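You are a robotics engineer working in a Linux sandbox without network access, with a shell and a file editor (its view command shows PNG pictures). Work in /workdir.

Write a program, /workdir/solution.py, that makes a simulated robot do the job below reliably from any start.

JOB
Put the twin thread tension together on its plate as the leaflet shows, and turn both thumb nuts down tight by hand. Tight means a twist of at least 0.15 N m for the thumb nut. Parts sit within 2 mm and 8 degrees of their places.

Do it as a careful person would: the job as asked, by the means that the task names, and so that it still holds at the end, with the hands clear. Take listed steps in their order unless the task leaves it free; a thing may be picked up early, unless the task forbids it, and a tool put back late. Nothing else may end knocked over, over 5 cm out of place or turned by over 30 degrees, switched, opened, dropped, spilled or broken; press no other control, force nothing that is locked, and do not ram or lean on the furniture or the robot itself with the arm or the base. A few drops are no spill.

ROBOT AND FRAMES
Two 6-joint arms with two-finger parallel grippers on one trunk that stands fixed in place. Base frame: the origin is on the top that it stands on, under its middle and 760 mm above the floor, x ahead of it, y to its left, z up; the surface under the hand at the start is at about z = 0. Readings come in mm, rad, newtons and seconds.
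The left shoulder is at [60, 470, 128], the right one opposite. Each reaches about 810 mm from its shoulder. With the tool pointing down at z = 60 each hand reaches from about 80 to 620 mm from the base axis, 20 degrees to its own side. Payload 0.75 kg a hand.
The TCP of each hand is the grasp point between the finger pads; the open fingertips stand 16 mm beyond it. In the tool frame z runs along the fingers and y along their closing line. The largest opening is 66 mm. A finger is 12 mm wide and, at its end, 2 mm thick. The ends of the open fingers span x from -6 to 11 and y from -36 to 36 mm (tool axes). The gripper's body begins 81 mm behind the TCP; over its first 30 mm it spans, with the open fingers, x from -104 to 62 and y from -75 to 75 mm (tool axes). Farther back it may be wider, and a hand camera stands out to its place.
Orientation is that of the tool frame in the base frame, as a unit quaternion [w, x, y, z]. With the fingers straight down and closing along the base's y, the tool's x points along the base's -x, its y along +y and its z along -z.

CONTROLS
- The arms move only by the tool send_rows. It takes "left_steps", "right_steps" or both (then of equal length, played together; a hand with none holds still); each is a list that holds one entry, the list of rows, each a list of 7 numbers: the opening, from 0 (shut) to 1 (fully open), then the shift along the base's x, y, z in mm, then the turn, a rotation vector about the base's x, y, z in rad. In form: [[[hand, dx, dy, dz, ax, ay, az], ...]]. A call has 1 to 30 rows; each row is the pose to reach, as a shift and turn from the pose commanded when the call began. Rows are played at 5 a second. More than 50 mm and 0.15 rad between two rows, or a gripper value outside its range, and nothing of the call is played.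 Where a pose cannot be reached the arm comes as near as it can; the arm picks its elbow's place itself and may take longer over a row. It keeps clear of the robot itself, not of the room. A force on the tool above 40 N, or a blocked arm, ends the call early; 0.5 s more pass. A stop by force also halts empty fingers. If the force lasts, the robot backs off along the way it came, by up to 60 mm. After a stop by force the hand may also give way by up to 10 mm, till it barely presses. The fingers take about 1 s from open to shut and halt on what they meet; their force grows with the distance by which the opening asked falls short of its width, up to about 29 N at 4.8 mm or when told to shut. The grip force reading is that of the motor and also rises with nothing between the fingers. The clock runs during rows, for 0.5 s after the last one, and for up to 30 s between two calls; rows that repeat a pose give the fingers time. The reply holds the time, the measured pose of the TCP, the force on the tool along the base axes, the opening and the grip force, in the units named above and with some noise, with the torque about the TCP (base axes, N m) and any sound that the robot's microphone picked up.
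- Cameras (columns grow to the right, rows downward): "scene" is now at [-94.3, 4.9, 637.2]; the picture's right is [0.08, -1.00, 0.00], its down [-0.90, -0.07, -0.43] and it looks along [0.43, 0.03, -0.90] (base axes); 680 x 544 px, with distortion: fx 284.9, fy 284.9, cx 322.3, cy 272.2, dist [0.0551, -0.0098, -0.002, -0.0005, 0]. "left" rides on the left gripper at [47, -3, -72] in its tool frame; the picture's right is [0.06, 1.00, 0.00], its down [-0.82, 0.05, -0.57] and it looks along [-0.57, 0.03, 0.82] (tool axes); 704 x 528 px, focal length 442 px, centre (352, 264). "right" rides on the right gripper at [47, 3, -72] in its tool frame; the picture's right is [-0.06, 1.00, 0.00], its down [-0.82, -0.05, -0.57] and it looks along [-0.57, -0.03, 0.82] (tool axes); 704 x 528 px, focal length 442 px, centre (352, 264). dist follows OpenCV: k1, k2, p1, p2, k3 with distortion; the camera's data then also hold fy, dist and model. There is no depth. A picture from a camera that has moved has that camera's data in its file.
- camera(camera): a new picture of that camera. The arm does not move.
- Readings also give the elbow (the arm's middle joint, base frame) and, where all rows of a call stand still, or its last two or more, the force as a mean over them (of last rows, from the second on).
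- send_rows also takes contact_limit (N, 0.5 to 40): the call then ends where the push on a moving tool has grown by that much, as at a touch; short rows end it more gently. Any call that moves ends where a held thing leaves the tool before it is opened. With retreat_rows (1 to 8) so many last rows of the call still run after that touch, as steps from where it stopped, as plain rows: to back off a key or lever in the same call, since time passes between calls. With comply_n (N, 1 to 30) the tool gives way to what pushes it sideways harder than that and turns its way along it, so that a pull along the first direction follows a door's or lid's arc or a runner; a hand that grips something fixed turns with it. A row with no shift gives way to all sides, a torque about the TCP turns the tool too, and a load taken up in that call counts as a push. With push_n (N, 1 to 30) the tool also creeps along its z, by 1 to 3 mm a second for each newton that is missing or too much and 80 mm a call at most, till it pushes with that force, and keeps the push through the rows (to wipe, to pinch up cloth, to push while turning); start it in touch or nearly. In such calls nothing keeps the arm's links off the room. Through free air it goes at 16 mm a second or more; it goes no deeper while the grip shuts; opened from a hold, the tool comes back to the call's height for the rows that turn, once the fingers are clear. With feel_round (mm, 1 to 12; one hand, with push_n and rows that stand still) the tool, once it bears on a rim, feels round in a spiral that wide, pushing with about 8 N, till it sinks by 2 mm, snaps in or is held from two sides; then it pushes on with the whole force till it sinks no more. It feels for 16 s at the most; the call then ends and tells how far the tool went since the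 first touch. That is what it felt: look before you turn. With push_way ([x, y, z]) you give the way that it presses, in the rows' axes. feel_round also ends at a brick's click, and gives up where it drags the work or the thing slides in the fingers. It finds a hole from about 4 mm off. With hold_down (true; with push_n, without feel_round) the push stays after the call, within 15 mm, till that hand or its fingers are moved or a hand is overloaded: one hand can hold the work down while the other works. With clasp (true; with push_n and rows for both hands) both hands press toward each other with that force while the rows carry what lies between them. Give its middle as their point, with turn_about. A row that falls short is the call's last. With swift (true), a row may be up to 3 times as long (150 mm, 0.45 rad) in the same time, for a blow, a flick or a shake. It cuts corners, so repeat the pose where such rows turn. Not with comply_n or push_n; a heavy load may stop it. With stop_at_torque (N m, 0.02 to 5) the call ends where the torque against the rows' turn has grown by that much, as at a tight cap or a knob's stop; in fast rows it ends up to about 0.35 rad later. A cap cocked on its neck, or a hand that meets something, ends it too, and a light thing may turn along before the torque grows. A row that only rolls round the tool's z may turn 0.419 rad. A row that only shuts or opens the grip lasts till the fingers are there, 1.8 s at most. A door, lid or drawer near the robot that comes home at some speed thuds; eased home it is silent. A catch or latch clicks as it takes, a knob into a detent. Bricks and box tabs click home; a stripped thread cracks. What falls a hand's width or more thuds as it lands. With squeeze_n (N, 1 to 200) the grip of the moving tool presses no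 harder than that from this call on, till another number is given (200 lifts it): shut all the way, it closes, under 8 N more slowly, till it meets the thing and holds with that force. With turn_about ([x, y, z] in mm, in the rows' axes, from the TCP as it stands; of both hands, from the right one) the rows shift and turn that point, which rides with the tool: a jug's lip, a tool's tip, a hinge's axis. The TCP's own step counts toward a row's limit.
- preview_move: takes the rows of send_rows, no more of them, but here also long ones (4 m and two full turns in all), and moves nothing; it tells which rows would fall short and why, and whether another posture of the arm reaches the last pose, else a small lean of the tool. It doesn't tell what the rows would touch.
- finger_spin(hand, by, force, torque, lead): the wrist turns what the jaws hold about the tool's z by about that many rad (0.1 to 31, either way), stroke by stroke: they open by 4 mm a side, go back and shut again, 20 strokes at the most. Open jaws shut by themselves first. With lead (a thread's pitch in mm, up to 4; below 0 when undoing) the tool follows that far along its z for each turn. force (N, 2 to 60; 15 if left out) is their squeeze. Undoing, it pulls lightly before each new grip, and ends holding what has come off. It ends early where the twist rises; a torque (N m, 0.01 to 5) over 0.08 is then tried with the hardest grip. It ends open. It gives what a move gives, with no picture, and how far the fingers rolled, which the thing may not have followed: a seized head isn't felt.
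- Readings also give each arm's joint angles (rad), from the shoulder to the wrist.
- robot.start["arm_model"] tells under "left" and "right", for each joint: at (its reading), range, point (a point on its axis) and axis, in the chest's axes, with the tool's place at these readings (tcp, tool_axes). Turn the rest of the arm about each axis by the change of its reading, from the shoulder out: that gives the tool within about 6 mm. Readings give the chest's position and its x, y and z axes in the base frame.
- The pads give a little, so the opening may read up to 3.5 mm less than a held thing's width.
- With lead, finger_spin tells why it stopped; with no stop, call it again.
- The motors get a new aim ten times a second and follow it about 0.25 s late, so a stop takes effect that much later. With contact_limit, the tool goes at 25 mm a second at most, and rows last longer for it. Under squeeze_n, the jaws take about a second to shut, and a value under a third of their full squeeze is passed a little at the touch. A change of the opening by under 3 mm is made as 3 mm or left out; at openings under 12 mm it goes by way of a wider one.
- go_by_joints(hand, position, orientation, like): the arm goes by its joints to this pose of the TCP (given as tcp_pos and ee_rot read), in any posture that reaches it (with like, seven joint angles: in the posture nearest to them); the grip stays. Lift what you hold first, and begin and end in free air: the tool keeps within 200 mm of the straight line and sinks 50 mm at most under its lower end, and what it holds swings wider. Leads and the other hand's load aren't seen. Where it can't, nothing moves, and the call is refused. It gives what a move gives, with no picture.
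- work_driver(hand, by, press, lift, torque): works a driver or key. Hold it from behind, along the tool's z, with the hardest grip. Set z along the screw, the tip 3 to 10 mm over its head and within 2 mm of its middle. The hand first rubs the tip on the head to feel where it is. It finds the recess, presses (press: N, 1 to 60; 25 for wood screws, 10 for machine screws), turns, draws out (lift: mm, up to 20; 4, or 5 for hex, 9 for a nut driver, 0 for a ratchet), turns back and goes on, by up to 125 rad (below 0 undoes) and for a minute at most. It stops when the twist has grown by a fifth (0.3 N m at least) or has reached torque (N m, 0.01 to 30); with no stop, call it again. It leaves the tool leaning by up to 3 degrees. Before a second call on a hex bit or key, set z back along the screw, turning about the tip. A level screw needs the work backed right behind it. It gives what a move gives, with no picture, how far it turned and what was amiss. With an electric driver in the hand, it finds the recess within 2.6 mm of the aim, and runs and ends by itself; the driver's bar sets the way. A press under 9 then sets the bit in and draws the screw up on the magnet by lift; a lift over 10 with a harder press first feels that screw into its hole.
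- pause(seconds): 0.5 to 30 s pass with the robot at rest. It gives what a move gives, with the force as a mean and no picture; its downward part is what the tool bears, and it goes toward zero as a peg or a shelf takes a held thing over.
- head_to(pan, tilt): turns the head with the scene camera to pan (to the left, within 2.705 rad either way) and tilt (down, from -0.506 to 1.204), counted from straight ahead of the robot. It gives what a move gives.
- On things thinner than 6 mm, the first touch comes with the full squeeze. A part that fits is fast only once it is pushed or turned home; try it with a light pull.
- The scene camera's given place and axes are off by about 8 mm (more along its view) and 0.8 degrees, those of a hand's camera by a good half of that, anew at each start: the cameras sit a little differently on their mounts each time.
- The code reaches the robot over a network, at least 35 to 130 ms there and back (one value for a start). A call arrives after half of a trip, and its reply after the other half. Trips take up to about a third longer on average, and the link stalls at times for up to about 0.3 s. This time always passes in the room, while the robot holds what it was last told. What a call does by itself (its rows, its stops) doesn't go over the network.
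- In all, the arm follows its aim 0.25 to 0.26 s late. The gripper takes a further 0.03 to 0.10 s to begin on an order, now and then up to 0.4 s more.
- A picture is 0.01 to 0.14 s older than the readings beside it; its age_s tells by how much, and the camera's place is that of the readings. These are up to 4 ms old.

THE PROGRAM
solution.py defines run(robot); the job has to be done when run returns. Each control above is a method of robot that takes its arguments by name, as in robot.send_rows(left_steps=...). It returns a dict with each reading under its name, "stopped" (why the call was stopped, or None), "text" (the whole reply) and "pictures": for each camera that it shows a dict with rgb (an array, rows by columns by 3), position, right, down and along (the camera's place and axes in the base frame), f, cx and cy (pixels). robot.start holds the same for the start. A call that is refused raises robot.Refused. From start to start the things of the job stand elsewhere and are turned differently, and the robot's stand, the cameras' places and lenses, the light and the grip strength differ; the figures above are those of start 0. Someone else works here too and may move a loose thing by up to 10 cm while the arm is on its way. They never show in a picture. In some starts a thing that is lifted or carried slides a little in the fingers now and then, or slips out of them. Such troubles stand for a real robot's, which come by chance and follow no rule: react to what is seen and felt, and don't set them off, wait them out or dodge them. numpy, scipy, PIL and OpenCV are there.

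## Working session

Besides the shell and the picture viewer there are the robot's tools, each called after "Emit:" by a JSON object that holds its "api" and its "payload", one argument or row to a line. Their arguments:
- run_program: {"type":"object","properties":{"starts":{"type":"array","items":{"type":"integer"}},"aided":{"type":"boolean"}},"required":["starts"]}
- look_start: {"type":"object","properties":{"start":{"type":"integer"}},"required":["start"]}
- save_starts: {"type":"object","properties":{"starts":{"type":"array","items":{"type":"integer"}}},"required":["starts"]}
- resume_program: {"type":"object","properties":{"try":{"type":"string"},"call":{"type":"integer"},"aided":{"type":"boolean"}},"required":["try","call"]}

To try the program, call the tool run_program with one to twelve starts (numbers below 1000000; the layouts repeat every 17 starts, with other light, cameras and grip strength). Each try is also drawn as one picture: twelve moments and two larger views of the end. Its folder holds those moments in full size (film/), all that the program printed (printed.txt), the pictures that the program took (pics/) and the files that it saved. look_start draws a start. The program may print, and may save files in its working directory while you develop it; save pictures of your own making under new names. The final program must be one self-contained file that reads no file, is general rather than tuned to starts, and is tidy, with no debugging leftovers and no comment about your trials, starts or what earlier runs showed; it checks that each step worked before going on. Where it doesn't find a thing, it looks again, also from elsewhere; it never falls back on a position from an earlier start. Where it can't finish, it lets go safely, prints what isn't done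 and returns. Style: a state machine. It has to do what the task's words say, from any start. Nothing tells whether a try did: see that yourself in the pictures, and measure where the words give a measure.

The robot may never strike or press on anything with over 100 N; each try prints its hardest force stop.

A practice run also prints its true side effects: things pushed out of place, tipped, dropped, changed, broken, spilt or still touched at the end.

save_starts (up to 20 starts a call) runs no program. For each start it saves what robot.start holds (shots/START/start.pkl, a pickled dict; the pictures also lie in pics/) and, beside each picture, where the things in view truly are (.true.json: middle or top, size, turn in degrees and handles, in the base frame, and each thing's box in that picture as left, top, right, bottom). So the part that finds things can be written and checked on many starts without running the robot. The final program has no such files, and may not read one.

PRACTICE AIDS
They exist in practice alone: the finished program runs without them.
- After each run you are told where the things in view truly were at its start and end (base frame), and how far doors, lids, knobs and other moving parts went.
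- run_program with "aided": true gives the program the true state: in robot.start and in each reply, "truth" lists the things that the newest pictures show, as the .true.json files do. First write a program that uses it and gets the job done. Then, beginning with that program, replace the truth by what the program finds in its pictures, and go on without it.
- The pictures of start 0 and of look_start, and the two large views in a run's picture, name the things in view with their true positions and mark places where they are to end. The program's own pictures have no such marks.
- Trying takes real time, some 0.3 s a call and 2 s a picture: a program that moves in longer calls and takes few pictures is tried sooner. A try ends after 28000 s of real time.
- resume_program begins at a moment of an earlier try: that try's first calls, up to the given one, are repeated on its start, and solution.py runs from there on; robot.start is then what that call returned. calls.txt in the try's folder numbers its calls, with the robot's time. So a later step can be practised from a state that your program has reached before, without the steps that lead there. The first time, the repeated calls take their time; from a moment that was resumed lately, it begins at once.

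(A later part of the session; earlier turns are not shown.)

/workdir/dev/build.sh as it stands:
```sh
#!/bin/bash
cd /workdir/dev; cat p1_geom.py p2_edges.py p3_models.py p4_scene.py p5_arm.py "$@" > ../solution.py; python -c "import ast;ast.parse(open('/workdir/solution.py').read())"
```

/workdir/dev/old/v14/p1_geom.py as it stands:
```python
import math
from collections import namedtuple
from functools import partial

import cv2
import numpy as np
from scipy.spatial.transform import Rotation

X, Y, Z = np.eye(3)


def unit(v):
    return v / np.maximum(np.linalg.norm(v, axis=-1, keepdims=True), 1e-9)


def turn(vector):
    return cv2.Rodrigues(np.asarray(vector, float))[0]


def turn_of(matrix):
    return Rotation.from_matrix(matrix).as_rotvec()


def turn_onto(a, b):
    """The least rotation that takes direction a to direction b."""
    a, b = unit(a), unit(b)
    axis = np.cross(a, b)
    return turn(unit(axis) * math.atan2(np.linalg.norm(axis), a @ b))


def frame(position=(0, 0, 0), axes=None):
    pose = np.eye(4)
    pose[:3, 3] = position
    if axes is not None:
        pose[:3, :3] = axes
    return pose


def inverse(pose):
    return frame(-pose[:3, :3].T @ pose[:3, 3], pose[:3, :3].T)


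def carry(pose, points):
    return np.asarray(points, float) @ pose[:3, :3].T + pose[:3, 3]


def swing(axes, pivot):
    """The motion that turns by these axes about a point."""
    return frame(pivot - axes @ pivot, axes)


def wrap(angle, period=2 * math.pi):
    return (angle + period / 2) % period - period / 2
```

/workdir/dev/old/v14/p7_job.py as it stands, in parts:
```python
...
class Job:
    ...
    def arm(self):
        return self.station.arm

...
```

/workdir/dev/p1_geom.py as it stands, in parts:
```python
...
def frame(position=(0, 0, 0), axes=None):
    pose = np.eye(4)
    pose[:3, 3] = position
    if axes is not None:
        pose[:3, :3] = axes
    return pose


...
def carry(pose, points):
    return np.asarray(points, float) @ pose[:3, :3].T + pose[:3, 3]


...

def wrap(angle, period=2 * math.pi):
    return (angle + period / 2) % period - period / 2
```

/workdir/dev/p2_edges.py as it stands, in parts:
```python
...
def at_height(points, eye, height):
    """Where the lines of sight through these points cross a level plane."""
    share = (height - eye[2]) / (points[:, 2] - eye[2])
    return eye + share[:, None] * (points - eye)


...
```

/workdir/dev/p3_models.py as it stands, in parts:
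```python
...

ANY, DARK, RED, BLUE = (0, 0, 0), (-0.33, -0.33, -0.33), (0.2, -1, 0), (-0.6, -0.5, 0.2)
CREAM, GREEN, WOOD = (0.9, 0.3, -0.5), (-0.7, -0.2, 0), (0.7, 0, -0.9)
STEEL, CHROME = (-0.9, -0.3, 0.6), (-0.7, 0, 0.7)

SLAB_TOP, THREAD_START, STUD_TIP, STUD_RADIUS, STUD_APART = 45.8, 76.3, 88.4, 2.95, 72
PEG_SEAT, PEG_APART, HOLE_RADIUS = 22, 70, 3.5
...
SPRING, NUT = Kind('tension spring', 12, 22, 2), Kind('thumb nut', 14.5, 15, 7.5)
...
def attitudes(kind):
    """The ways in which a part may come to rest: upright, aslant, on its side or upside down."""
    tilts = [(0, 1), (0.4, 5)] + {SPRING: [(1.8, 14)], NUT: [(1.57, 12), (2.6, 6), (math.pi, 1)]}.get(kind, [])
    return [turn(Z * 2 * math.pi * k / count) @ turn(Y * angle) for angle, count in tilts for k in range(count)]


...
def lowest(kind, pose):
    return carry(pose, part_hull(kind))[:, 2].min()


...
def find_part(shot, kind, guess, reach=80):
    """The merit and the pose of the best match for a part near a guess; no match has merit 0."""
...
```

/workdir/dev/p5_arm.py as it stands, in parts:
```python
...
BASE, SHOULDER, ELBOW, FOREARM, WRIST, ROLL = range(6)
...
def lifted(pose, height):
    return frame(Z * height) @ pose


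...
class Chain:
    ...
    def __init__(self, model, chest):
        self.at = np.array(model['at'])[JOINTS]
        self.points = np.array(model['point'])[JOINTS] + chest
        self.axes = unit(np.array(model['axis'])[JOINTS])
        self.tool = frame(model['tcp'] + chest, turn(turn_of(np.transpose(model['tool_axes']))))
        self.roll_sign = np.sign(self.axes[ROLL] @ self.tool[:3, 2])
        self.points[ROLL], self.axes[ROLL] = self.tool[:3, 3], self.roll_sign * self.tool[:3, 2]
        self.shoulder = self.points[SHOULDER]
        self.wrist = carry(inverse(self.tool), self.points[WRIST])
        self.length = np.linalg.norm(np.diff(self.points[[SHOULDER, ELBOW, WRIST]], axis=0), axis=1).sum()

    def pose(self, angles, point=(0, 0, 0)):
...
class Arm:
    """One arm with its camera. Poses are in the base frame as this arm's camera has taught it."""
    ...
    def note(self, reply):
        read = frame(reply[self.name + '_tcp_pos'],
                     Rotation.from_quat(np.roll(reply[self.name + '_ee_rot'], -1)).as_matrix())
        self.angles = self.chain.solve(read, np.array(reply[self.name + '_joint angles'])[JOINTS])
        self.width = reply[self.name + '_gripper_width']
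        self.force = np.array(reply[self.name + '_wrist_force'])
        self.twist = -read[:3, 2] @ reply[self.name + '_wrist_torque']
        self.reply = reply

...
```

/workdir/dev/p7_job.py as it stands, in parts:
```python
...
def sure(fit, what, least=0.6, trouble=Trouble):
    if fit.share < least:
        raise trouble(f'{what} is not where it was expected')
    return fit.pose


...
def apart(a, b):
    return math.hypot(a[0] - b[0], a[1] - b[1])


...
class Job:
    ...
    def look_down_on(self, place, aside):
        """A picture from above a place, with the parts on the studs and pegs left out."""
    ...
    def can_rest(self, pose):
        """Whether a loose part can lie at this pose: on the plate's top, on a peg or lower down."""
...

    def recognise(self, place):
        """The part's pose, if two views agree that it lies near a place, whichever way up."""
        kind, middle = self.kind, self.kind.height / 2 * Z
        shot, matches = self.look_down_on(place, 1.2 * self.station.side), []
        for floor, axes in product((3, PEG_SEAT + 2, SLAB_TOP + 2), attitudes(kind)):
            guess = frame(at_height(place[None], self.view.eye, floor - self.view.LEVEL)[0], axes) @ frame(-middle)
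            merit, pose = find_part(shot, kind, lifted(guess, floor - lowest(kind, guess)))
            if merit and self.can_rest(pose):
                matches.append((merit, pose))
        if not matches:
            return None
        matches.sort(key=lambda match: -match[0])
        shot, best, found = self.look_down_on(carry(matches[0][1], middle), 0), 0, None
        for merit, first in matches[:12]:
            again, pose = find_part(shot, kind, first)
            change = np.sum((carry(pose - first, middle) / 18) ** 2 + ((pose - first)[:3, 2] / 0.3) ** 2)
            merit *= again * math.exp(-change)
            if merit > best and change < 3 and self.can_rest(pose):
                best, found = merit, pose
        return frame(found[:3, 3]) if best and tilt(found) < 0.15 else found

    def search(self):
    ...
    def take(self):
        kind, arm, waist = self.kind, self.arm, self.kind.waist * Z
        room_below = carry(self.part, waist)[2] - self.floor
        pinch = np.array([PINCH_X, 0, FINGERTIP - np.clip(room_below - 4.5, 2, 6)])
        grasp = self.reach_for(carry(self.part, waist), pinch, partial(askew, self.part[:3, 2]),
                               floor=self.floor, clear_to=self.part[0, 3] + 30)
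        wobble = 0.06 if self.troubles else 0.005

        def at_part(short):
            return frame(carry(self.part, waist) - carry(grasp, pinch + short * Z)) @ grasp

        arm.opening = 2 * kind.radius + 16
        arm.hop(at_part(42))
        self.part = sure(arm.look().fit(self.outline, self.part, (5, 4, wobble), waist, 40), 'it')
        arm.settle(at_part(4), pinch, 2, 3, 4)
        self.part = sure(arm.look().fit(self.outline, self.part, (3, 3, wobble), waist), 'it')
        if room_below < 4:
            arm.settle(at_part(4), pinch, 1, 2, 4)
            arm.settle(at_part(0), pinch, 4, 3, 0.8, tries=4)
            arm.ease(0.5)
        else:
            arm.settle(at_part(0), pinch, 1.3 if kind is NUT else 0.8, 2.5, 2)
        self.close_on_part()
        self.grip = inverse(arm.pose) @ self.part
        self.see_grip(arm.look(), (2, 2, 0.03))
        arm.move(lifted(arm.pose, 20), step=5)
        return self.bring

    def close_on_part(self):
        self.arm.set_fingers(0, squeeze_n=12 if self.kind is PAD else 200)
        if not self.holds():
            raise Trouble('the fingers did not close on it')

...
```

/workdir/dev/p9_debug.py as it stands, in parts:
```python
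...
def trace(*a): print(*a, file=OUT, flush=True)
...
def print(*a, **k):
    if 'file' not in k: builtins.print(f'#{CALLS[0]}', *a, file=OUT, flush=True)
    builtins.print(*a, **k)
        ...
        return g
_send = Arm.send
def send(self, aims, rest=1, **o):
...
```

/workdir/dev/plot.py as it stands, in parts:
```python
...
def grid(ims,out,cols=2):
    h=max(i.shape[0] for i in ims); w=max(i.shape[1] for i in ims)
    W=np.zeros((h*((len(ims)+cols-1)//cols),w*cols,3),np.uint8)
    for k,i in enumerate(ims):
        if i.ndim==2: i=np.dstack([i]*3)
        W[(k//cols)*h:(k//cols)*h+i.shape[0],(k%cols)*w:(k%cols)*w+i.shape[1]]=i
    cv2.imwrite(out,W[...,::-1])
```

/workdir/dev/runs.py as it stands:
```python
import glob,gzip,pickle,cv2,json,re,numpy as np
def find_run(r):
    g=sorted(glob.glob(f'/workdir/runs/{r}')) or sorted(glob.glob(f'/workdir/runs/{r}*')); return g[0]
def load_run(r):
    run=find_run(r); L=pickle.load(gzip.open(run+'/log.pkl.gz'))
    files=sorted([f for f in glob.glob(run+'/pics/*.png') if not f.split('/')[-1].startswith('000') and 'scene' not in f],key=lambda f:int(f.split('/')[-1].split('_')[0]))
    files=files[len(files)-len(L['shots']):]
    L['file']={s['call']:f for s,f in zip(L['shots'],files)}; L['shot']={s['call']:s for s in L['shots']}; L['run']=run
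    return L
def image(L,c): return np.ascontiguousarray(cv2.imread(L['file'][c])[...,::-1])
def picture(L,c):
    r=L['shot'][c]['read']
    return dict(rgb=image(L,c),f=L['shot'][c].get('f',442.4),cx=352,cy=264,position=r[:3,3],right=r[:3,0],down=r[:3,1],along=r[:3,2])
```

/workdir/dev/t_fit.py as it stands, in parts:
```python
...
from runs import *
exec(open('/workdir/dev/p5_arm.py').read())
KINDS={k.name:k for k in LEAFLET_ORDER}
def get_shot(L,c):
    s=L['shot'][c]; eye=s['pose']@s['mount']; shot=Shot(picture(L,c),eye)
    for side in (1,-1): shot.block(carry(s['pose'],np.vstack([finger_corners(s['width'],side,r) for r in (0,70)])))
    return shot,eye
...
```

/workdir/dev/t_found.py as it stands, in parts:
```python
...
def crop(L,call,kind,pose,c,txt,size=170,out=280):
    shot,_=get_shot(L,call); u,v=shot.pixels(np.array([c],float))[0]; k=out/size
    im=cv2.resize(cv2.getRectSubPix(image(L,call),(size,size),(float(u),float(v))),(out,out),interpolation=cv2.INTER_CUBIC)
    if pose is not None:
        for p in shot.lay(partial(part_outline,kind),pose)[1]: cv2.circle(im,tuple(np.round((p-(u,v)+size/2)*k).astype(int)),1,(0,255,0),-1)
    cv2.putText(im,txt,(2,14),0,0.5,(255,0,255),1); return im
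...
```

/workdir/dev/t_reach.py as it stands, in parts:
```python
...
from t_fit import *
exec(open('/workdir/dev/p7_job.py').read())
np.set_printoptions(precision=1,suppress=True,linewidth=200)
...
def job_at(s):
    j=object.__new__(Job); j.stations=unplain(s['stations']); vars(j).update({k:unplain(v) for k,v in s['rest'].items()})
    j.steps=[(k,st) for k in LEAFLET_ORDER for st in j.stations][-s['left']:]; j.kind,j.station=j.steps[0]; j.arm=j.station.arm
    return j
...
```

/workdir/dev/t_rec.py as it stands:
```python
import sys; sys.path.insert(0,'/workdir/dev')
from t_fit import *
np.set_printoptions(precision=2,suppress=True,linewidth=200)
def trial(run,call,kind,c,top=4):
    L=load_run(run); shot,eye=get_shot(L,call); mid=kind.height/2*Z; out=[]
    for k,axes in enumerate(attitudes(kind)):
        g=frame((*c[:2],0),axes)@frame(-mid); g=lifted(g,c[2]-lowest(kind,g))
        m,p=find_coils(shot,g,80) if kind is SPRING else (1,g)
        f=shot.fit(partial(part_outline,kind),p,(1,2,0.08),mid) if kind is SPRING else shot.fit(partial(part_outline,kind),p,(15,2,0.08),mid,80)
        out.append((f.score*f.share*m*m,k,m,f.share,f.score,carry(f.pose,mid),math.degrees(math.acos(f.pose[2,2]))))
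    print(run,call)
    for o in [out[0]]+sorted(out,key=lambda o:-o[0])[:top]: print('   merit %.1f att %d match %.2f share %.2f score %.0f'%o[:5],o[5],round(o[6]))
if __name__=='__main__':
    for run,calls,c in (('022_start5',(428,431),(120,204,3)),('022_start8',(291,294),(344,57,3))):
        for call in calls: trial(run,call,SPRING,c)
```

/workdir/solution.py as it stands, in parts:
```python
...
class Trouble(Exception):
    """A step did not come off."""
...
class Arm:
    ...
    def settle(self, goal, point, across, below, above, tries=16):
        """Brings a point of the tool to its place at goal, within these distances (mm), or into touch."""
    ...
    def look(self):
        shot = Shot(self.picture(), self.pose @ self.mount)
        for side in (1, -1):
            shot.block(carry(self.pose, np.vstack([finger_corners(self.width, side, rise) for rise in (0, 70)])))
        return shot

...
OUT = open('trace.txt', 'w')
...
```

```bash
cd /workdir; n=$(grep -n "right thumb nut: DROP" runs/026_start7/trace.txt | cut -d: -f1); sed -n "$n,\$p" runs/026_start7/trace.txt | sed 's/daim.*at \[/at [/' | cut -c1-170 | grep -v -E "board_outline|fit part_outline|ease|set_f|go_by|scene|^==.*(park|survey|find_boards|search|retreat)" | head -120
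```

```text
#503 right thumb nut: DROP mode 1 at [212. -45. 135.]
   #506 r move n=2 at [213.9 -42.1 140.2] F [-1.4 -5.1 -4.2] w 45.1 err [-0.1  0.5  0.5]
   #508 r move n=17 at [ 218.9 -370.4  200.8] F [4.1 5.1 1.8] w 66.0 err [-1.06 -0.37  0.84]
TRUTH [([80.0, -193.0, 8.0], 12.0, 180)]
   #511 REACH [  94.07 -225.78    0.  ] yaw 0.53 lean 0.00
   #512 r move n=12 at [  57.1 -250.4  143.9] F [ 1.5 -7.4 -2.6] w 66.0 err [ 1.78 -1.72 -1.14]
   #514 REACH [  82.71 -196.      6.29] yaw 1.79 lean 0.00
   #515 r move n=18 at [  91.8 -240.1  151.6] F [-3.  -7.1 -4.1] w 66.0 err [-0.7  -0.2   0.31]
   #516 RECOGNISE near [  94.07 -225.78    0.  ] (array([  83.1 , -194.48,   12.3 ]), array([ 0.01, -0.13, -0.99]))
== #516 right thumb nut take t=1164.4
   #517 REACH [  83.21 -195.45    4.87] yaw 1.64 lean -0.70
   #518 r move n=15 at [  85.2 -226.6   47.2] F [3.3 0.7 1.8] w 45.1 err [-0.11  0.47 -0.49]
   #519 fit outline 0.75/81 at [  84.83 -197.32   13.48] moved [ 1.73 -2.84  1.18] tilt [ 0.82 -3.4 ] 177
   #520 r move n=6 at [  86.6 -203.2   19.9] F [-2.3 -7.7  3.3] w 45.1 err [1.16 1.76 0.14]
   #521 r nudge n=2 at [  84.3 -204.7   18. ] F [ 3.  -2.  -1.3] w 45.1 err 
   #522 fit outline 0.83/52 at [  83.43 -194.5    10.91] moved [-1.4   2.82 -2.57] tilt [0.9  1.74] 178
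   #523 r move n=2 at [  85.2 -197.2   16.4] F [ -4.2 -16.1  12.6] w 44.9 err [1.33 1.64 2.23]
   #524 r nudge n=2 at [  85.  -196.1   16.4] F [  1.1 -14.3  12. ] w 45.4 err 
   #525 r nudge n=2 at [  85.  -195.6   16.4] F [ -0.9 -16.3  13.4] w 45.1 err 
   #526 r nudge n=2 at [  85.6 -195.2   16.2] F [ -3.6 -23.2  21.6] w 44.9 err 
   #527 r move n=2 at [  84.9 -196.    16.2] F [2.2 8.  2.5] w 45.4 err [1.09 2.83 2.01]
   #528 r nudge n=2 at [  85.1 -195.9   16.1] F [ 0.4 -4.4 11.1] w 44.9 err 
   #529 r nudge n=2 at [  84.9 -196.1   16. ] F [ 5.9 -2.8 16. ] w 45.1 err 
   #530 r nudge n=2 at [  84.6 -196.1   16.2] F [8.2 6.5 8.1] w 44.4 err 
   #533 fit outline 0.83/32 at [  84.35 -194.24   12.53] moved [0.92 0.26 1.62] tilt [0.66 1.36] 178
   #534 r move n=6 at [  87.1 -194.1   38.8] F [ 4.  -0.4 -3.6] w 26.9 err [2.53 0.66 1.5 ]
== #534 right thumb nut bring t=1189.6
== #534 right thumb nut set_down t=1189.6
   #539 REACH [ 116.07 -261.78   10.  ] yaw 2.06 lean 0.55
   #540 r move n=24 at [ 114.  -255.6   36.5] F [-0.2  1.5  4.5] w 26.9 err [-0.3   2.21 -0.15]
   #541 r move n=3 at [ 114.4 -258.2   21.1] F [0.8 2.4 3.9] w 26.9 err [ 0.19 -0.45 -0.58]
#543 right thumb nut: it is set down to be taken anew
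   #546 r move n=11 at [ 114.5 -257.6  130.5] F [ 1.   0.7 -7.5] w 54.7 err [-0.02 -0.1  -1.46]
   #548 r move n=27 at [ 220.1 -368.5  200.3] F [ 0.1  0.8 -4.1] w 65.8 err [0.05 1.45 0.33]
TRUTH [([114.0, -259.0, 14.0], 27.0, 90)]
   #551 REACH [  92.07 -219.78    0.  ] yaw -0.06 lean 0.00
   #552 r move n=13 at [  46.7 -217.6  144.6] F [ 1.5 -7.1 -1.3] w 65.8 err [-0.45 -0.31 -0.41]
   #554 REACH [ 119.82 -261.21   11.42] yaw 0.99 lean 0.00
   #555 r move n=15 at [  94.9 -299.   155.2] F [-0.1  7.8  2.2] w 65.8 err [-0.32 -0.13 -1.22]
   #556 RECOGNISE near [  92.07 -219.78    0.  ] (array([ 121.4 , -266.85,   10.19]), array([-0.46,  0.89,  0.  ]))
== #556 right thumb nut take t=1253.8
   #557 REACH [ 117.96 -260.19   10.19] yaw -1.10 lean -0.70
   #559 r move n=31 at [ 106.3 -230.1   50.3] F [-1.2  2.3  4.7] w 44.9 err [ 2.44  2.59 -1.89]
   #560 fit outline 0.84/64 at [ 120.1  -266.71   13.18] moved [-1.3   0.15  2.99] tilt [-26.08  50.89] 86
   #561 r move n=6 at [ 114.2 -253.9   25.7] F [-1.3  5.6 -0.1] w 44.9 err [ 0.44  0.42 -0.82]
   #562 fit outline 0.68/52 at [ 119.9  -267.28   12.98] moved [-0.2  -0.57 -0.2 ] tilt [-25.32  51.3 ] 87
   #563 r nudge n=2 at [ 114.6 -255.8   21.6] F [-0.9  0.1  3.3] w 44.9 err 
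   #565 fit outline 0.72/33 at [ 120.77 -268.96   12.33] moved [ 0.86 -1.69 -0.65] tilt [-24.56  51.71] 88
   #566 r move n=6 at [ 113.6 -253.9   39.4] F [-0.3 -0.9 -6.7] w 26.9 err [-1.11  2.14 -2.07]
== #566 right thumb nut bring t=1272.7
== #566 right thumb nut set_down t=1272.7
   #567 REACH [ 122.07 -185.78   10.  ] yaw 1.06 lean 0.55
   #569 r move n=36 at [ 126.7 -181.    32.9] F [1.6 2.3 4.9] w 26.9 err [ 2.78  0.79 -3.24]
   #570 r move n=3 at [ 124.8 -182.2   19.8] F [ 1.9  3.9 10.2] w 26.9 err [ 0.84 -0.48 -1.32]
#572 right thumb nut: it is set down to be taken anew
   #575 r move n=11 at [ 125.  -180.5  130.6] F [ 1.2  0.4 -7. ] w 55.0 err [ 0.16  1.23 -1.38]
   #577 r move n=17 at [ 221.7 -370.9  198.5] F [5.3 4.8 4.7] w 66.0 err [ 1.69 -0.92 -1.47]
TRUTH [([118.0, -185.0, 8.0], 166.0, 180)]
   #580 REACH [  92.07 -219.78    0.  ] yaw 0.24 lean 0.00
   #581 r move n=13 at [  49.  -231.4  144.3] F [ 2.3 -6.6 -2.3] w 66.0 err [ 0.61 -0.76 -0.74]
   #583 REACH [ 120.95 -187.63    6.06] yaw 1.36 lean 0.00
   #584 r move n=16 at [ 113.7 -232.3  152.3] F [-2.2 -6.1 -2.9] w 66.0 err [ 2.25 -0.71  1.28]
   #585 RECOGNISE near [  92.07 -219.78    0.  ] (array([ 121.3 , -187.69,   12.76]), array([-0.01, -0.01, -1.  ]))
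== #585 right thumb nut take t=1337.8
   #586 REACH [ 121.2  -187.75    5.26] yaw 1.06 lean -0.70
   #587 r move n=15 at [ 103.7 -214.5   49.6] F [-1.2  1.3  4.1] w 44.9 err [-1.45  1.71  0.27]
   #588 fit outline 0.72/79 at [ 121.79 -188.56   12.72] moved [ 0.49 -0.86 -0.05] tilt [ 0.43 -3.57] 176
   #589 r move n=6 at [ 117.1 -192.3   20.1] F [-1.1 -6.5  2.3] w 44.9 err [-0.77  3.89 -0.16]
   #590 r nudge n=2 at [ 117.5 -193.    17.6] F [-3.4 -0.9  4.2] w 44.6 err 
   #591 r move n=3 at [ 118.  -194.7   21.9] F [ 1.8  8.8 -3.8] w 44.9 err [0.14 1.49 1.66]
   #592 fit outline 0.79/52 at [ 122.16 -187.89   11.87] moved [ 0.36  0.67 -0.84] tilt [ 0.54 -0.41] 179
   #593 r nudge n=2 at [ 118.  -196.6   16.7] F [-0.6 -3.5 10.2] w 45.1 err 
   #594 r move n=2 at [ 118.2 -191.7   17. ] F [-3.2 -8.9  4.2] w 45.1 err [-1.29  1.13  0.65]
   #595 r nudge n=2 at [ 118.5 -191.2   16.9] F [ -6.8 -11.    9.1] w 44.9 err 
   #596 r nudge n=2 at [ 118.7 -191.1   17.4] F [-11.7 -16.3  18. ] w 45.1 err 
   #597 !! stopped in row 3 (right hand): the force on the tool passed its limit at 48 N (the readings are from after the stop); the commanded pose is now the measured on
   #597 r nudge n=2 at [ 118.7 -191.2   17.5] F [-1.6 -1.   1.9] w 44.9 err 
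#597 right thumb nut: the right arm was stopped: stopped in row 3 (right hand): the force on the tool passed its limit at 48 N (the readings are from after the stop); the
   #600 r move n=11 at [ 120.6 -188.   137.8] F [ 2.8  1.7 -8.7] w 55.0 err [1.43 2.54 5.75]
   #602 r move n=17 at [ 220.5 -369.7  200.2] F [-6.1 -2.7 -6.2] w 66.0 err [0.52 0.31 0.21]
TRUTH [([118.0, -185.0, 8.0], 166.0, 180)]
   #605 REACH [  92.07 -219.78    0.  ] yaw 0.54 lean 0.00
   #606 r move n=12 at [  54.1 -242.4  145.9] F [ 1.6 -7.1 -2.3] w 66.0 err [0.49 0.7  0.94]
   #608 REACH [ 120.85 -187.34    6.1 ] yaw 1.66 lean 0.00
   #609 r move n=16 at [ 124.7 -232.4  151.4] F [-3.1 -6.1 -4.8] w 66.0 err [-0.17 -0.2   0.32]
   #610 RECOGNISE near [  92.07 -219.78    0.  ] (array([ 121.46, -186.28,   11.39]), array([-0.01, -0.13, -0.99]))
== #610 right thumb nut take t=1408.5
   #611 REACH [ 121.41 -187.22    3.95] yaw 1.36 lean -0.70
   #612 r move n=15 at [ 114.7 -217.3   46.3] F [ 1.6 -0.4  6. ] w 44.9 err [ 0.01  0.91 -0.53]
   #613 fit outline 0.74/81 at [ 119.9  -187.66   14.36] moved [-1.56 -1.38  2.97] tilt [ 1.13 -2.96] 177
   #614 r move n=6 at [ 118.6 -194.6   21.3] F [-1.1 -6.4  4.9] w 44.9 err [0.08 0.54 0.55]
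   #615 fit outline 0.79/53 at [ 121.93 -186.97   13.61] moved [ 2.03  0.69 -0.74] tilt [ 0.58 -0.29] 179
   #616 r nudge n=2 at [ 118.5 -194.2   18.1] F [-1.7 -9.8  4.4] w 44.6 err 
   #617 r nudge n=2 at [ 121.4 -192.    19.3] F [-3.5 -7.2  4.9] w 44.9 err 
   #618 r nudge n=2 at [ 122.3 -192.1   18.2] F [-1.2 -6.7  5.6] w 45.1 err 
   #619 r nudge n=2 at [ 121.2 -191.3   17.8] F [-2.8 -6.4  4.5] w 45.1 err 
   #621 fit outline 0.98/42 at [ 122.44 -186.18   13.19] moved [ 0.51  0.79 -0.43] tilt [0.38 0.69] 179
   #622 r move n=6 at [ 121.2 -188.3   40.9] F [-1.4  2.5 -9.8] w 27.6 err [-0.04  2.62  3.17]
== #622 right thumb nut bring t=1427.4
== #622 right thumb nut set_down t=1427.4
   #623 REACH [ 116.07 -253.78   10.  ] yaw 2.07 lean 0.55
   #624 !! right hand out of reach, approached as far as the arm can: row 2 (row 2: the arm can't take that pose from this posture; short by 16.0 mm and 0.0 rad)
   #624 r move n=25 at [ 122.3 -187.3   48.5] F [-3.2  1.4 -9. ] w 27.6 err [ 7.63 64.02  8.03]
#624 right thumb nut: the right arm was stopped: out of reach
   #625 r move n=8 at [ 125.4 -182.1  145.1] F [ 1.9  1.5 -8.5] w 27.6 err [ 3.09  5.26 13.1 ]
== #626 right thumb nut bring t=1432.5
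== #626 right thumb nut set_down t=1432.5
   #627 REACH [ 116.07 -253.78   10.  ] yaw 2.07 lean 0.55
   #628 r move n=23 at [ 114.6 -252.6   39.1] F [-0.5  1.5  5.2] w 27.6 err [-0.06 -1.21 -1.34]
   #629 r move n=3 at [ 114.2 -250.8   25.2] F [1.8 1.2 5.2] w 27.6 err [-0.45  0.54 -0.29]
#631 right thumb nut: it is set down to be taken anew
   #634 r move n=10 at [ 114.3 -250.4  132.1] F [ 0.9  0.1 -6.9] w 54.7 err [ 0.23 -0.21  0.12]
   #636 r move n=27 at [ 220.1 -369.8  199.4] F [ 1.9  3.1 -0.1] w 65.5 err [ 0.13  0.22 -0.57]
TRUTH [([110.0, -252.0, 14.0], -152.0, 90)]
   #639 REACH [  90.07 -217.78    0.  ] yaw 0.25 lean 0.00
   #640 r move n=13 at [  45.7 -230.8  145.7] F [ 0.9 -7.  -1.9] w 65.5 err [-0.81 -1.7   0.65]
   #642 REACH [ 115.09 -253.64   12.68] yaw 1.32 lean 0.00
   #643 r move n=16 at [ 102.9 -297.   157.6] F [0.9 8.7 2.5] w 65.5 err [-1.18  0.23 -0.1 ]
   #644 RECOGNISE near [  90.07 -217.78    0.  ] (array([ 117.18, -259.58,   11.42]), array([-0.48,  0.88,  0.01]))
== #644 right thumb nut take t=1496.3
```

```bash
cd /workdir; cat > /tmp/t1.py <<'E'
import sys; sys.path.insert(0,'/workdir/dev')
from t_rec import *
from t_found import crop
L=load_run('026_start7'); ims=[]
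for call,c in ((553,(118,-261,0)),(556,(118,-261,0)),(560,(118,-261,0)),(641,(114,-254,0)),(644,(114,-254,0))):
    trial('026_start7',call,NUT,c,4); ims.append(crop(L,call,NUT,None,np.array(c)+12*Z,str(call),120 if call!=560 else 200))
grid(ims,'/tmp/a.png',5)
E
python /tmp/t1.py
```

```text
026_start7 553
   merit 25.6 att 0 match 1.00 share 0.62 score 41 [ 118.14 -261.46    7.02] 1
   merit 65.7 att 10 match 1.00 share 1.00 score 66 [ 120.09 -261.38   10.71] 92
   merit 57.1 att 16 match 1.00 share 0.91 score 63 [ 119.97 -261.78   11.54] 88
   merit 50.5 att 9 match 1.00 share 0.92 score 55 [ 119.87 -261.18   11.42] 91
   merit 40.9 att 15 match 1.00 share 0.82 score 50 [ 118.98 -261.55   12.84] 89
026_start7 556
   merit 18.2 att 0 match 1.00 share 0.59 score 31 [ 120.31 -259.72    6.15] 2
   merit 54.8 att 16 match 1.00 share 0.87 score 63 [ 117.69 -261.09   12.01] 91
   merit 53.2 att 10 match 1.00 share 0.87 score 61 [ 117.56 -260.84   11.98] 90
   merit 46.2 att 15 match 1.00 share 0.85 score 55 [ 117.64 -261.11   11.89] 91
   merit 45.3 att 9 match 1.00 share 0.86 score 53 [ 117.66 -260.77   11.79] 89
026_start7 560
   merit 22.5 att 0 match 1.00 share 0.58 score 39 [ 119.54 -264.67   10.57] 13
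   merit 52.8 att 10 match 1.00 share 0.83 score 64 [ 116.67 -259.98   13.67] 86
   merit 52.0 att 16 match 1.00 share 0.69 score 75 [ 118.36 -263.28   13.61] 91
   merit 47.2 att 9 match 1.00 share 0.84 score 57 [ 116.58 -259.82   13.78] 86
   merit 47.1 att 17 match 1.00 share 0.73 score 64 [ 118.41 -262.88   13.62] 84
026_start7 641
   merit 23.0 att 0 match 1.00 share 0.62 score 37 [ 119.2  -254.64    6.47] 0
   merit 60.5 att 10 match 1.00 share 0.94 score 65 [ 115.81 -253.75   11.18] 91
   merit 54.6 att 16 match 1.00 share 0.87 score 63 [ 115.82 -254.15   11.5 ] 89
   merit 50.3 att 9 match 1.00 share 0.92 score 55 [ 115.59 -253.69   11.79] 91
   merit 44.1 att 15 match 1.00 share 0.86 score 51 [ 115.13 -254.15   12.47] 89
026_start7 644
   merit 23.1 att 0 match 1.00 share 0.62 score 37 [ 114.18 -250.63    7.2 ] 3
   merit 53.8 att 16 match 1.00 share 0.86 score 63 [ 113.67 -253.73   12.32] 92
   merit 53.1 att 10 match 1.00 share 0.86 score 62 [ 113.46 -253.41   12.43] 89
   merit 45.9 att 15 match 1.00 share 0.88 score 52 [ 113.58 -253.79   12.3 ] 92
   merit 43.9 att 9 match 1.00 share 0.87 score 50 [ 113.52 -253.38   12.5 ] 89
```

View /tmp/a.png

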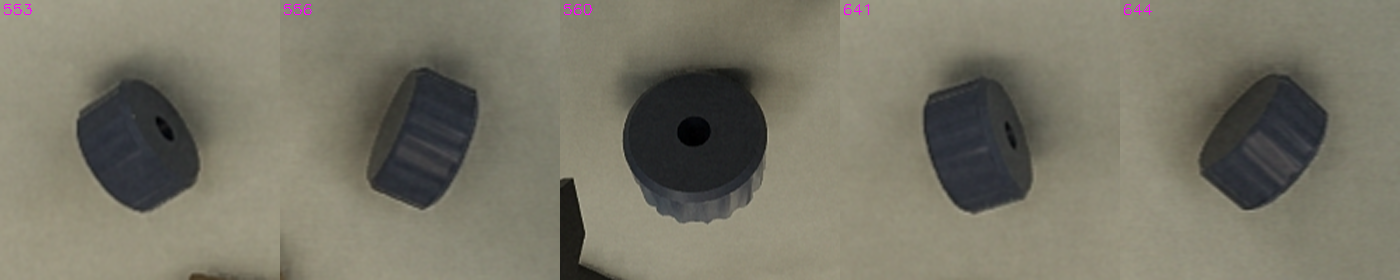

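```bash
cd /workdir; cat > /tmp/t1.py <<'E'
import sys; sys.path.insert(0,'/workdir/dev')
from t_rec import *
from t_found import crop
L=load_run('026_start7'); ims=[]
fs=[f for f in L['fits'] if 'nut take' in f['tag']]
for f in [f for f in fs if f['tag'].startswith('left')][:3]+[f for f in fs if f['call'] in (519,522,533,560,562,565,588)]:
    shot,eye=get_shot(L,f['call']); pose=eye@f['T']
    ims.append(crop(L,f['call'],NUT,pose,carry(pose,7*Z),str(f['call']),220))
grid(ims,'/tmp/a.png',5)
E
python /tmp/t1.py
```

```text
(no output)
```

View /tmp/a.png

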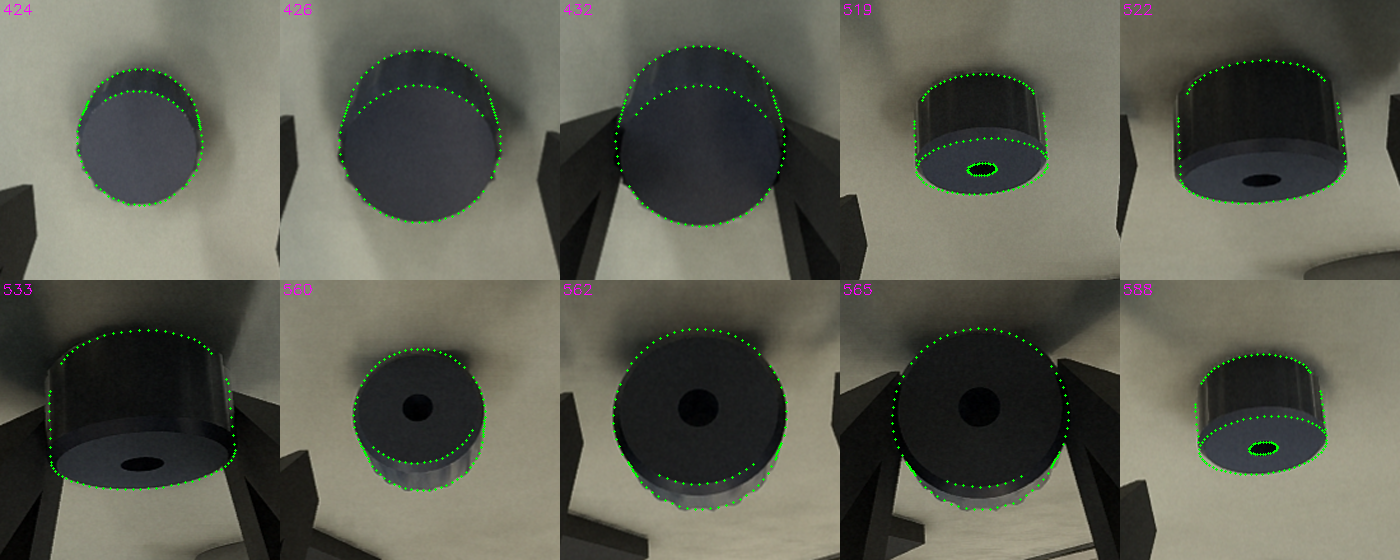

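```bash
cd /workdir; python - <<'E'
import re
p='dev/p7_job.py'; s=open(p).read()
old=s[s.index("    def recognise(self, place):"):s.index("        shot, best, found = self.look_down_on(carry(matches[0][1], middle), 0), 0, None")]
new='''    def matches(self, shot, eye, point):
        """The (merit, pose) pairs, best first, at which the part shows near a line of sight."""
        kind, matches = self.kind, []
        for floor, axes in product((3, PEG_SEAT + 2, SLAB_TOP + 2), attitudes(kind)):
            guess = frame(at_height(point[None], eye, floor)[0], axes) @ frame(-kind.height / 2 * Z)
            matches.append(find_part(shot, kind, lifted(guess, floor - lowest(kind, guess))))
        return sorted((match for match in matches if match[0] and self.can_rest(match[1])),
                      key=lambda match: -match[0])

    def recognise(self, place):
        """The part's pose, if two views agree that it lies near a place, whichever way up."""
        kind, middle = self.kind, self.kind.height / 2 * Z
        shot = self.look_down_on(place, 1.2 * self.station.side)
        matches = self.matches(shot, self.view.eye, lifted(frame(place), self.view.LEVEL)[:3, 3])
        if matches and apart(carry(matches[0][1], middle), place) > 20:
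            matches = self.matches(shot, shot.camera[:3, 3], carry(matches[0][1], middle))
        if not matches:
            return None
'''.replace("lifted(frame(place), self.view.LEVEL)[:3, 3]","place + self.view.LEVEL * Z")
s=s.replace(old,new); open(p,'w').write(s)
E
cat > /tmp/t2.py <<'E'
import sys; sys.path.insert(0,'/workdir/dev')
from runs import *
np.set_printoptions(precision=1,suppress=True,linewidth=200)
import collections
D=collections.defaultdict(list)
for r in sorted(glob.glob('/workdir/runs/025_*')+glob.glob('/workdir/runs/020_*')):
    lines=open(r+'/trace.txt').read().split('\n'); k=None
    for l in lines:
        m=re.match(r'== #\d+ \w+ (.*) (\w+) t=',l)
        if m: k=m.group(1) if m.group(2)=='take' else None; i=0; continue
        m=re.search(r'fit outline .* at \[(.*?)\] moved \[(.*?)\]',l)
        if m and k:
            D[k,i].append(float(m.group(2).split()[2])); D[k,i,'z'].append(float(m.group(1).split()[2])); i+=1
for k in sorted(D,key=str): print(k,np.percentile(D[k],[0,5,50,95,100]))
E
python /tmp/t2.py; sed -n 1,40p dev/t_places.py
```

```text
('felt pad', 0) [-1.8 -1.5 -0.8 -0.4 -0.2]
('felt pad', 0, 'z') [-2.3 20.3 21.1 21.5 21.7]
('felt pad', 1) [-0.4 -0.1  0.1  0.5  0.6]
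('felt pad', 1, 'z') [-2.  20.5 21.1 21.7 21.9]
('felt pad', 2) [-0.3 -0.1  0.2  0.6  0.7]
('felt pad', 2, 'z') [-1.8 20.4 21.3 22.  22.2]
('tension disc', 0) [-2.6 -1.8 -0.9 -0.1  0.1]
('tension disc', 0, 'z') [19.5 20.3 21.3 22.1 22.4]
('tension disc', 1) [-0.9 -0.7 -0.3  0.3  0.9]
('tension disc', 1, 'z') [19.5 20.2 21.  21.6 21.8]
('tension disc', 2) [-0.7 -0.4 -0.1  0.3  0.7]
('tension disc', 2, 'z') [19.6 20.3 20.9 21.6 21.8]
('tension spring', 0) [-3.1 -2.4 -1.8 -1.  -0.6]
('tension spring', 0, 'z') [19.2 19.9 20.6 21.4 21.4]
('tension spring', 1) [-1.1 -1.   0.3  1.2  1.3]
('tension spring', 1, 'z') [19.4 20.1 20.9 21.4 21.6]
('tension spring', 2) [-0.9 -0.4 -0.   0.6  1. ]
('tension spring', 2, 'z') [19.9 20.  20.8 21.4 21.5]
('thumb nut', 0) [-1.3 -0.9  0.2  1.2  1.8]
('thumb nut', 0, 'z') [-2.2 -1.8 -0.6  0.1  0.2]
('thumb nut', 1) [-1.3 -0.9 -0.5  0.2  0.9]
('thumb nut', 1, 'z') [-3.  -2.3 -1.1 -0.3  0.5]
('thumb nut', 2) [-0.7 -0.5 -0.2  0.1  0.2]
('thumb nut', 2, 'z') [-3.1 -2.3 -1.2 -0.5  0.3]
"""offline: likely_places for the last recorded search state of each run"""
import sys; sys.path.insert(0,'/workdir/dev')
from t_reach import *
for r in sorted(glob.glob('/workdir/runs/'+sys.argv[1])):
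    L=load_run(r.split('/')[-1]); s=[s for s in L['states'] if s['name']=='search'][-1]; j=job_at(s)
    f=sorted([f for f in glob.glob(r+'/pics/*_scene.png')],key=lambda f:int(f.split('/')[-1].split('_')[0]))[-1]
    j.view=j.earlier=TopView(dict(L['scenes'][-1],rgb=np.ascontiguousarray(cv2.imread(f)[...,::-1])))
    out=[]
    for m in range(3): j.misses=m; out.append(j.likely_places())
    txt=''
    for p in out[0][:2]:
        for aside in (1.2*j.station.side,0):
            q=j.reach_for(p,(-45,0,145),partial(askew,Z),aside); txt+=' y%.1f l%.1f'%(math.atan2(-q[0,1],q[1,1]),math.asin(q[2,0]))
    print(r[-7:],[len(o) for o in out],np.array(out[0])[:,:2].round().tolist(),txt)
```

```bash
cd /workdir; grep -l -E "felt pad search" runs/02[05]_*/trace.txt; for f in $(grep -l -E "felt pad search" runs/02[05]_*/trace.txt); do cat $(dirname $f)/printed.txt | head; grep -E "RECOGNISE|felt pad search" $f | head -4 | cut -c1-200; done
```

```text
runs/020_start26/trace.txt
right felt pad: the plate is not where it was expected
right felt pad: the plate is not where it was expected
right felt pad: the plate is not where it was expected
right felt pad: it is set down to be taken anew
right thumb nut: it is not where it was expected
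cpu 200 calls 653
== #116 right felt pad search t=187.8
   #119 RECOGNISE near [  48.02 -184.97    0.  ] (array([  50.21, -189.37,   -0.83]), array([0., 0., 1.]))
   #349 RECOGNISE near [ 26.78 156.51   0.  ] (array([ 26.78, 161.16,  -0.4 ]), array([0., 0., 1.]))
   #491 RECOGNISE near [ 258.02 -348.97    0.  ] (array([ 258.07, -354.9 ,   -0.33]), array([0., 0., 1.]))
```

```bash
cd /workdir; python - <<'E'
import re
p='dev/p7_job.py'; s=open(p).read()
s=re.sub(r"\n *print\('(SEATED|NUT gap|TWIST)'.*file=OUT\)","",s)
s=s.replace('''        self.part = sure(arm.look().fit(self.outline, self.part, (5, 4, wobble), waist, 40), 'it')
        arm.settle(at_part(4), pinch, 2, 3, 4)
        self.part = sure(arm.look().fit(self.outline, self.part, (3, 3, wobble), waist), 'it')
''','''        self.see_part((5, 4, wobble), 40)
        arm.settle(at_part(4), pinch, 2, 3, 4)
        self.see_part((3, 3, wobble))
''')
s=s.replace('''    def close_on_part(self):
''','''    def see_part(self, slack, reach=0):
        """Measures the part where it lies."""
        fit = self.arm.look().fit(self.outline, self.part, slack, self.kind.waist * Z, reach)
        if lowest(self.kind, sure(fit, 'it')) < self.floor - 8:
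            raise Trouble('it does not lie as expected')
        self.part = fit.pose

    def close_on_part(self):
''')
open(p,'w').write(s)
p='dev/p1_geom.py'; s=open(p).read()
doc='''"""Puts the twin thread tension together on its plate and turns both thumb nuts down tight.

As in the leaflet, each stud takes a felt pad, two tension discs, a spring with its narrow end up,
and a thumb nut. Each arm serves the stud on its own side. The scene camera finds things roughly.
The hand cameras then fit their outlines, which puts part, stud and fingers into one picture, so
that the errors of the soft arms drop out.

The states of Job, passed once for each part:

    park -> survey -> [find_plate] -> find_boards -> read_board or search -> take -> bring -> thread
    thread -> lower -> check -> advance                                (pad, disc, spring)
    thread -> start_nut -> run_down ... -> tighten -> check -> advance (nut)

A state that fails raises Trouble, which leads to retreat and from there to a new try.
Lengths are in mm, angles in rad, and poses are 4 x 4 matrices.
"""
'''
if not s.startswith('"""'): open(p,'w').write(doc+s)
E
dev/build.sh p7_job.py; grep -n "print" solution.py; awk 'length>112{print FILENAME":"FNR": "length}' solution.py; wc solution.py; python -m pyflakes solution.py 2>&1 | head; python - <<'E'
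import ast,re,collections
src=open('/workdir/solution.py').read(); t=ast.parse(src)
words=collections.Counter(re.findall(r'[A-Za-z_]\w*',src))
defs=set()
for n in ast.walk(t):
    if isinstance(n,(ast.FunctionDef,ast.ClassDef)): defs.add(n.name)
    if isinstance(n,ast.Name) and isinstance(n.ctx,ast.Store): defs.add(n.id)
    if isinstance(n,ast.Attribute) and isinstance(n.ctx,ast.Store): defs.add(n.attr)
    if isinstance(n,ast.arg): defs.add(n.arg)
loads=collections.Counter()
for n in ast.walk(t):
    if isinstance(n,ast.Name) and isinstance(n.ctx,ast.Load): loads[n.id]+=1
    if isinstance(n,ast.Attribute) and isinstance(n.ctx,ast.Load): loads[n.attr]+=1
print('never loaded:',sorted(d for d in defs if not loads[d]))
for f in ast.walk(t):
    if isinstance(f,ast.FunctionDef):
        st={n.id for n in ast.walk(f) if isinstance(n,ast.Name) and isinstance(n.ctx,ast.Store)}|{a.arg for a in f.args.args}
        ld={n.id for n in ast.walk(f) if isinstance(n,ast.Name) and isinstance(n.ctx,ast.Load)}
        if st-ld-{'_','self'}: print(f.name,st-ld-{'_','self'})
import builtins
g=set(dir(builtins))|defs|{a.asname or a.name for n in ast.walk(t) if isinstance(n,(ast.Import,ast.ImportFrom)) for a in n.names}|{n.name for n in ast.walk(t) if isinstance(n,ast.ExceptHandler)}
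print('undefined:',{n.id for n in ast.walk(t) if isinstance(n,ast.Name)}-g)
E
```

```text
878:            print(f'Not done: a {kind.name} is not in its place on the {station.name} stud.')
882:        print(f'{self.station.name} {self.kind.name}: {why}')
solution.py:622: 113
solution.py:780: 113
solution.py:786: 114
solution.py:1048: 115
 1297  7556 62166 solution.py
python3.13: No module named pyflakes
never loaded: ['CHROME', 'FOREARM', '_', '__init__', 'force', 'wrap']
undefined: set()
```

```bash
cd /workdir; python - <<'E'
def sub(p,*pairs):
    s=open(p).read()
    for a,b in pairs:
        assert s.count(a)==1,(p,a,s.count(a)); s=s.replace(a,b)
    open(p,'w').write(s)
sub('dev/p1_geom.py',('''

def wrap(angle, period=2 * math.pi):
    return (angle + period / 2) % period - period / 2
''',''))
sub('dev/p3_models.py',('''ANY, DARK, RED, BLUE = (0, 0, 0), (-0.33, -0.33, -0.33), (0.2, -1, 0), (-0.6, -0.5, 0.2)
CREAM, GREEN, WOOD = (0.9, 0.3, -0.5), (-0.7, -0.2, 0), (0.7, 0, -0.9)
STEEL, CHROME = (-0.9, -0.3, 0.6), (-0.7, 0, 0.7)
''','''ANY, DARK, RED, BLUE = (0, 0, 0), (-0.33, -0.33, -0.33), (0.2, -1, 0), (-0.6, -0.5, 0.2)
CREAM, GREEN, WOOD, STEEL = (0.9, 0.3, -0.5), (-0.7, -0.2, 0), (0.7, 0, -0.9), (-0.9, -0.3, 0.6)
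'''))
sub('dev/p5_arm.py',('''        self.force = np.array(reply[self.name + '_wrist_force'])
''',''),
('''        self.length = np.linalg.norm(np.diff(self.points[[SHOULDER, ELBOW, WRIST]], axis=0), axis=1).sum()
''','''        self.length = np.linalg.norm(np.diff(self.points[[SHOULDER, ELBOW, WRIST]], axis=0), axis=1).sum()
'''))
s=open('dev/p9_debug.py').read()
if 'Arm.force' not in s: open('dev/p9_debug.py','w').write(s.replace("_send = Arm.send","Arm.force = property(lambda s: np.array(s.reply[s.name + '_wrist_force']))\n_send = Arm.send"))
E
dev/build.sh p7_job.py; awk 'length>108{print FNR": "$0}' solution.py
```

```text
372:     tilts = [(0, 1), (0.4, 5)] + {SPRING: [(1.8, 14)], NUT: [(1.57, 12), (2.6, 6), (math.pi, 1)]}.get(kind, [])
373:     return [turn(Z * 2 * math.pi * k / count) @ turn(Y * angle) for angle, count in tilts for k in range(count)]
397:     window = np.pad(shot.stripes(unit(top - foot)), reach)[v:v + height + 2 * reach, u:u + width + 2 * reach]
438:         thread = edge_lathe(axis, ((STUD_RADIUS, THREAD_START), (STUD_RADIUS, STUD_TIP - 1.5)), eye, STEEL, 24)
617:         size = max(np.linalg.norm((b - a)[:3, 3]) / 48, np.linalg.norm(turn_of(b[:3, :3] @ a[:3, :3].T)) / 0.145)
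704:             return 'fall short' not in self.robot.preview_move(**self.rows(self.plan(goals, 15)[-30:]))['text']
734:             if aside > 4 or abs(miss[2]) > 7 or np.linalg.norm(np.cross(goal[:3, 2], self.pose[:3, 2])) > 0.03:
774:             shot.block(carry(self.pose, np.vstack([finger_corners(self.width, side, rise) for rise in (0, 70)])))
780:         self.doubt = self.doubt + np.diag([0, 1, 1, 1, 1, 0]) * 1e-4 * np.sum((self.angles - self.taught_at) ** 2)
911:                 posts += [Block(station.board @ frame(peg), 0, 12, PEG_SEAT + SPRING.height) for peg in PEGS]
928:             gap, view = (min(gap_to(block, them) for block in blocks) for them in (points, carry(pose, sight)))
1042:             return station.board is not None and min(apart(peg, middle) for peg in carry(station.board, PEGS)) < 12
1141:         station.plate = sure(shot.fit(self.plate_outline, station.plate, slack, station.tip), 'the plate', 0.5)
```

```bash
cd /workdir; dev/build.sh p7_job.py p9_debug.py x3.py; cd /tmp && python -c "
import sys; sys.path.insert(0,'/workdir'); import solution"; cd /workdir; head -30 dev/t_reach.py
```

```text
"""offline: which poses reach_for picks for the recorded takes / looks (no preview)"""
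import sys; sys.path.insert(0,'/workdir/dev')
from t_fit import *
exec(open('/workdir/dev/p7_job.py').read())
np.set_printoptions(precision=1,suppress=True,linewidth=200)
def unplain(v):
    if isinstance(v, list): return [unplain(x) for x in v]
    if not isinstance(v, tuple): return v
    if v[0] == 'obj':
        o = object.__new__(globals()[v[1]]); vars(o).update({k: unplain(x) for k, x in v[2].items()}); return o
    if v[0] == 'kind': return KINDS[v[1]]
    if v[0] == 'named': return globals()[v[1]](*unplain(v[2]))
    if v[0] == 'arr': return np.array(v[1])
    return tuple(unplain(v[1]))
def job_at(s):
    j=object.__new__(Job); j.stations=unplain(s['stations']); vars(j).update({k:unplain(v) for k,v in s['rest'].items()})
    j.steps=[(k,st) for k in LEAFLET_ORDER for st in j.stations][-s['left']:]; j.kind,j.station=j.steps[0]; j.arm=j.station.arm
    return j
Arm.can_move=lambda *a:True
if __name__=='__main__':
  for r in sorted(glob.glob('/workdir/runs/'+sys.argv[1])):
    L=load_run(r.split('/')[-1]); out=[]
    for s in L['states']:
        if s['name']!='take': continue
        j=job_at(s); waist=j.kind.waist*Z; place=carry(j.part,waist); rb=place[2]-j.floor
        pinch=np.array([PINCH_X,0,FINGERTIP-np.clip(rb-4.5,2,6)]); t0=time.time()
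        try: p=j.reach_for(place,pinch,partial(askew,j.part[:3,2]),floor=j.floor,clear_to=j.part[0,3]+30)
        except Unreachable: out.append(f'{j.kind.name[-3:]}{place[:2].round()} NONE'); continue
        pts=carry(p,hand_points(2*j.kind.radius+16)); gap=min(gap_to(b,pts) for b in j.blocks(place,j.floor)); lf=np.min(max(j.station.plate[0,3]+75,j.part[0,3]+30)+0.49*pts[:,2]-pts[:,0])
        yaw=math.atan2(-p[0,1],p[1,1]); lean=math.asin(p[2,0]); o=place-j.arm.chain.shoulder
```

```bash
cd /workdir; cat > /tmp/t3.py <<'E'
import sys; sys.path.insert(0,'/workdir/dev')
from t_reach import *
for run,calls in (('026_start3',(352,355)),('026_start3',(375,378)),('026_start3',(396,399)),('026_start7',(553,556)),('026_start7',(641,644))):
    L=load_run(run); s=[s for s in L['states'] if s['name']=='search' and s['call']<calls[0]][-1]; j=job_at(s)
    f=[f for f in L['found'] if f['call']==calls[1]][0]
    class V: eye=f['eye']; LEVEL=10
    j.view=V; it=iter(calls); j.look_down_on=lambda *a:get_shot(L,next(it))[0]
    t0=time.time(); p=j.recognise(f['place']); print(run,calls,'was',f['pose'][:3,2].round(2).tolist(),'now',None if p is None else (p[:3,3],p[:3,2].round(2).tolist()),round(time.time()-t0))
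E
python /tmp/t3.py
```

```text
026_start3 (352, 355) was [-0.27, -0.28, 0.92] now (array([292.5, 410.2,  10.3]), [-0.38, -0.92, -0.14]) 31
026_start3 (375, 378) was [0.52, 0.85, -0.04] now (array([290.3, 407.7,  13. ]), [-0.33, -0.91, -0.25]) 34
026_start3 (396, 399) was [-0.2, -0.33, 0.92] now (array([290.8, 406.5,  12.6]), [-0.32, -0.92, -0.23]) 31
026_start7 (553, 556) was [-0.46, 0.89, 0.0] now (array([ 121.3, -267.1,   10.8]), [-0.46, 0.89, 0.0]) 76
026_start7 (641, 644) was [-0.48, 0.88, 0.01] now (array([ 110.1, -247. ,   12.1]), [0.48, -0.87, -0.02]) 79
```

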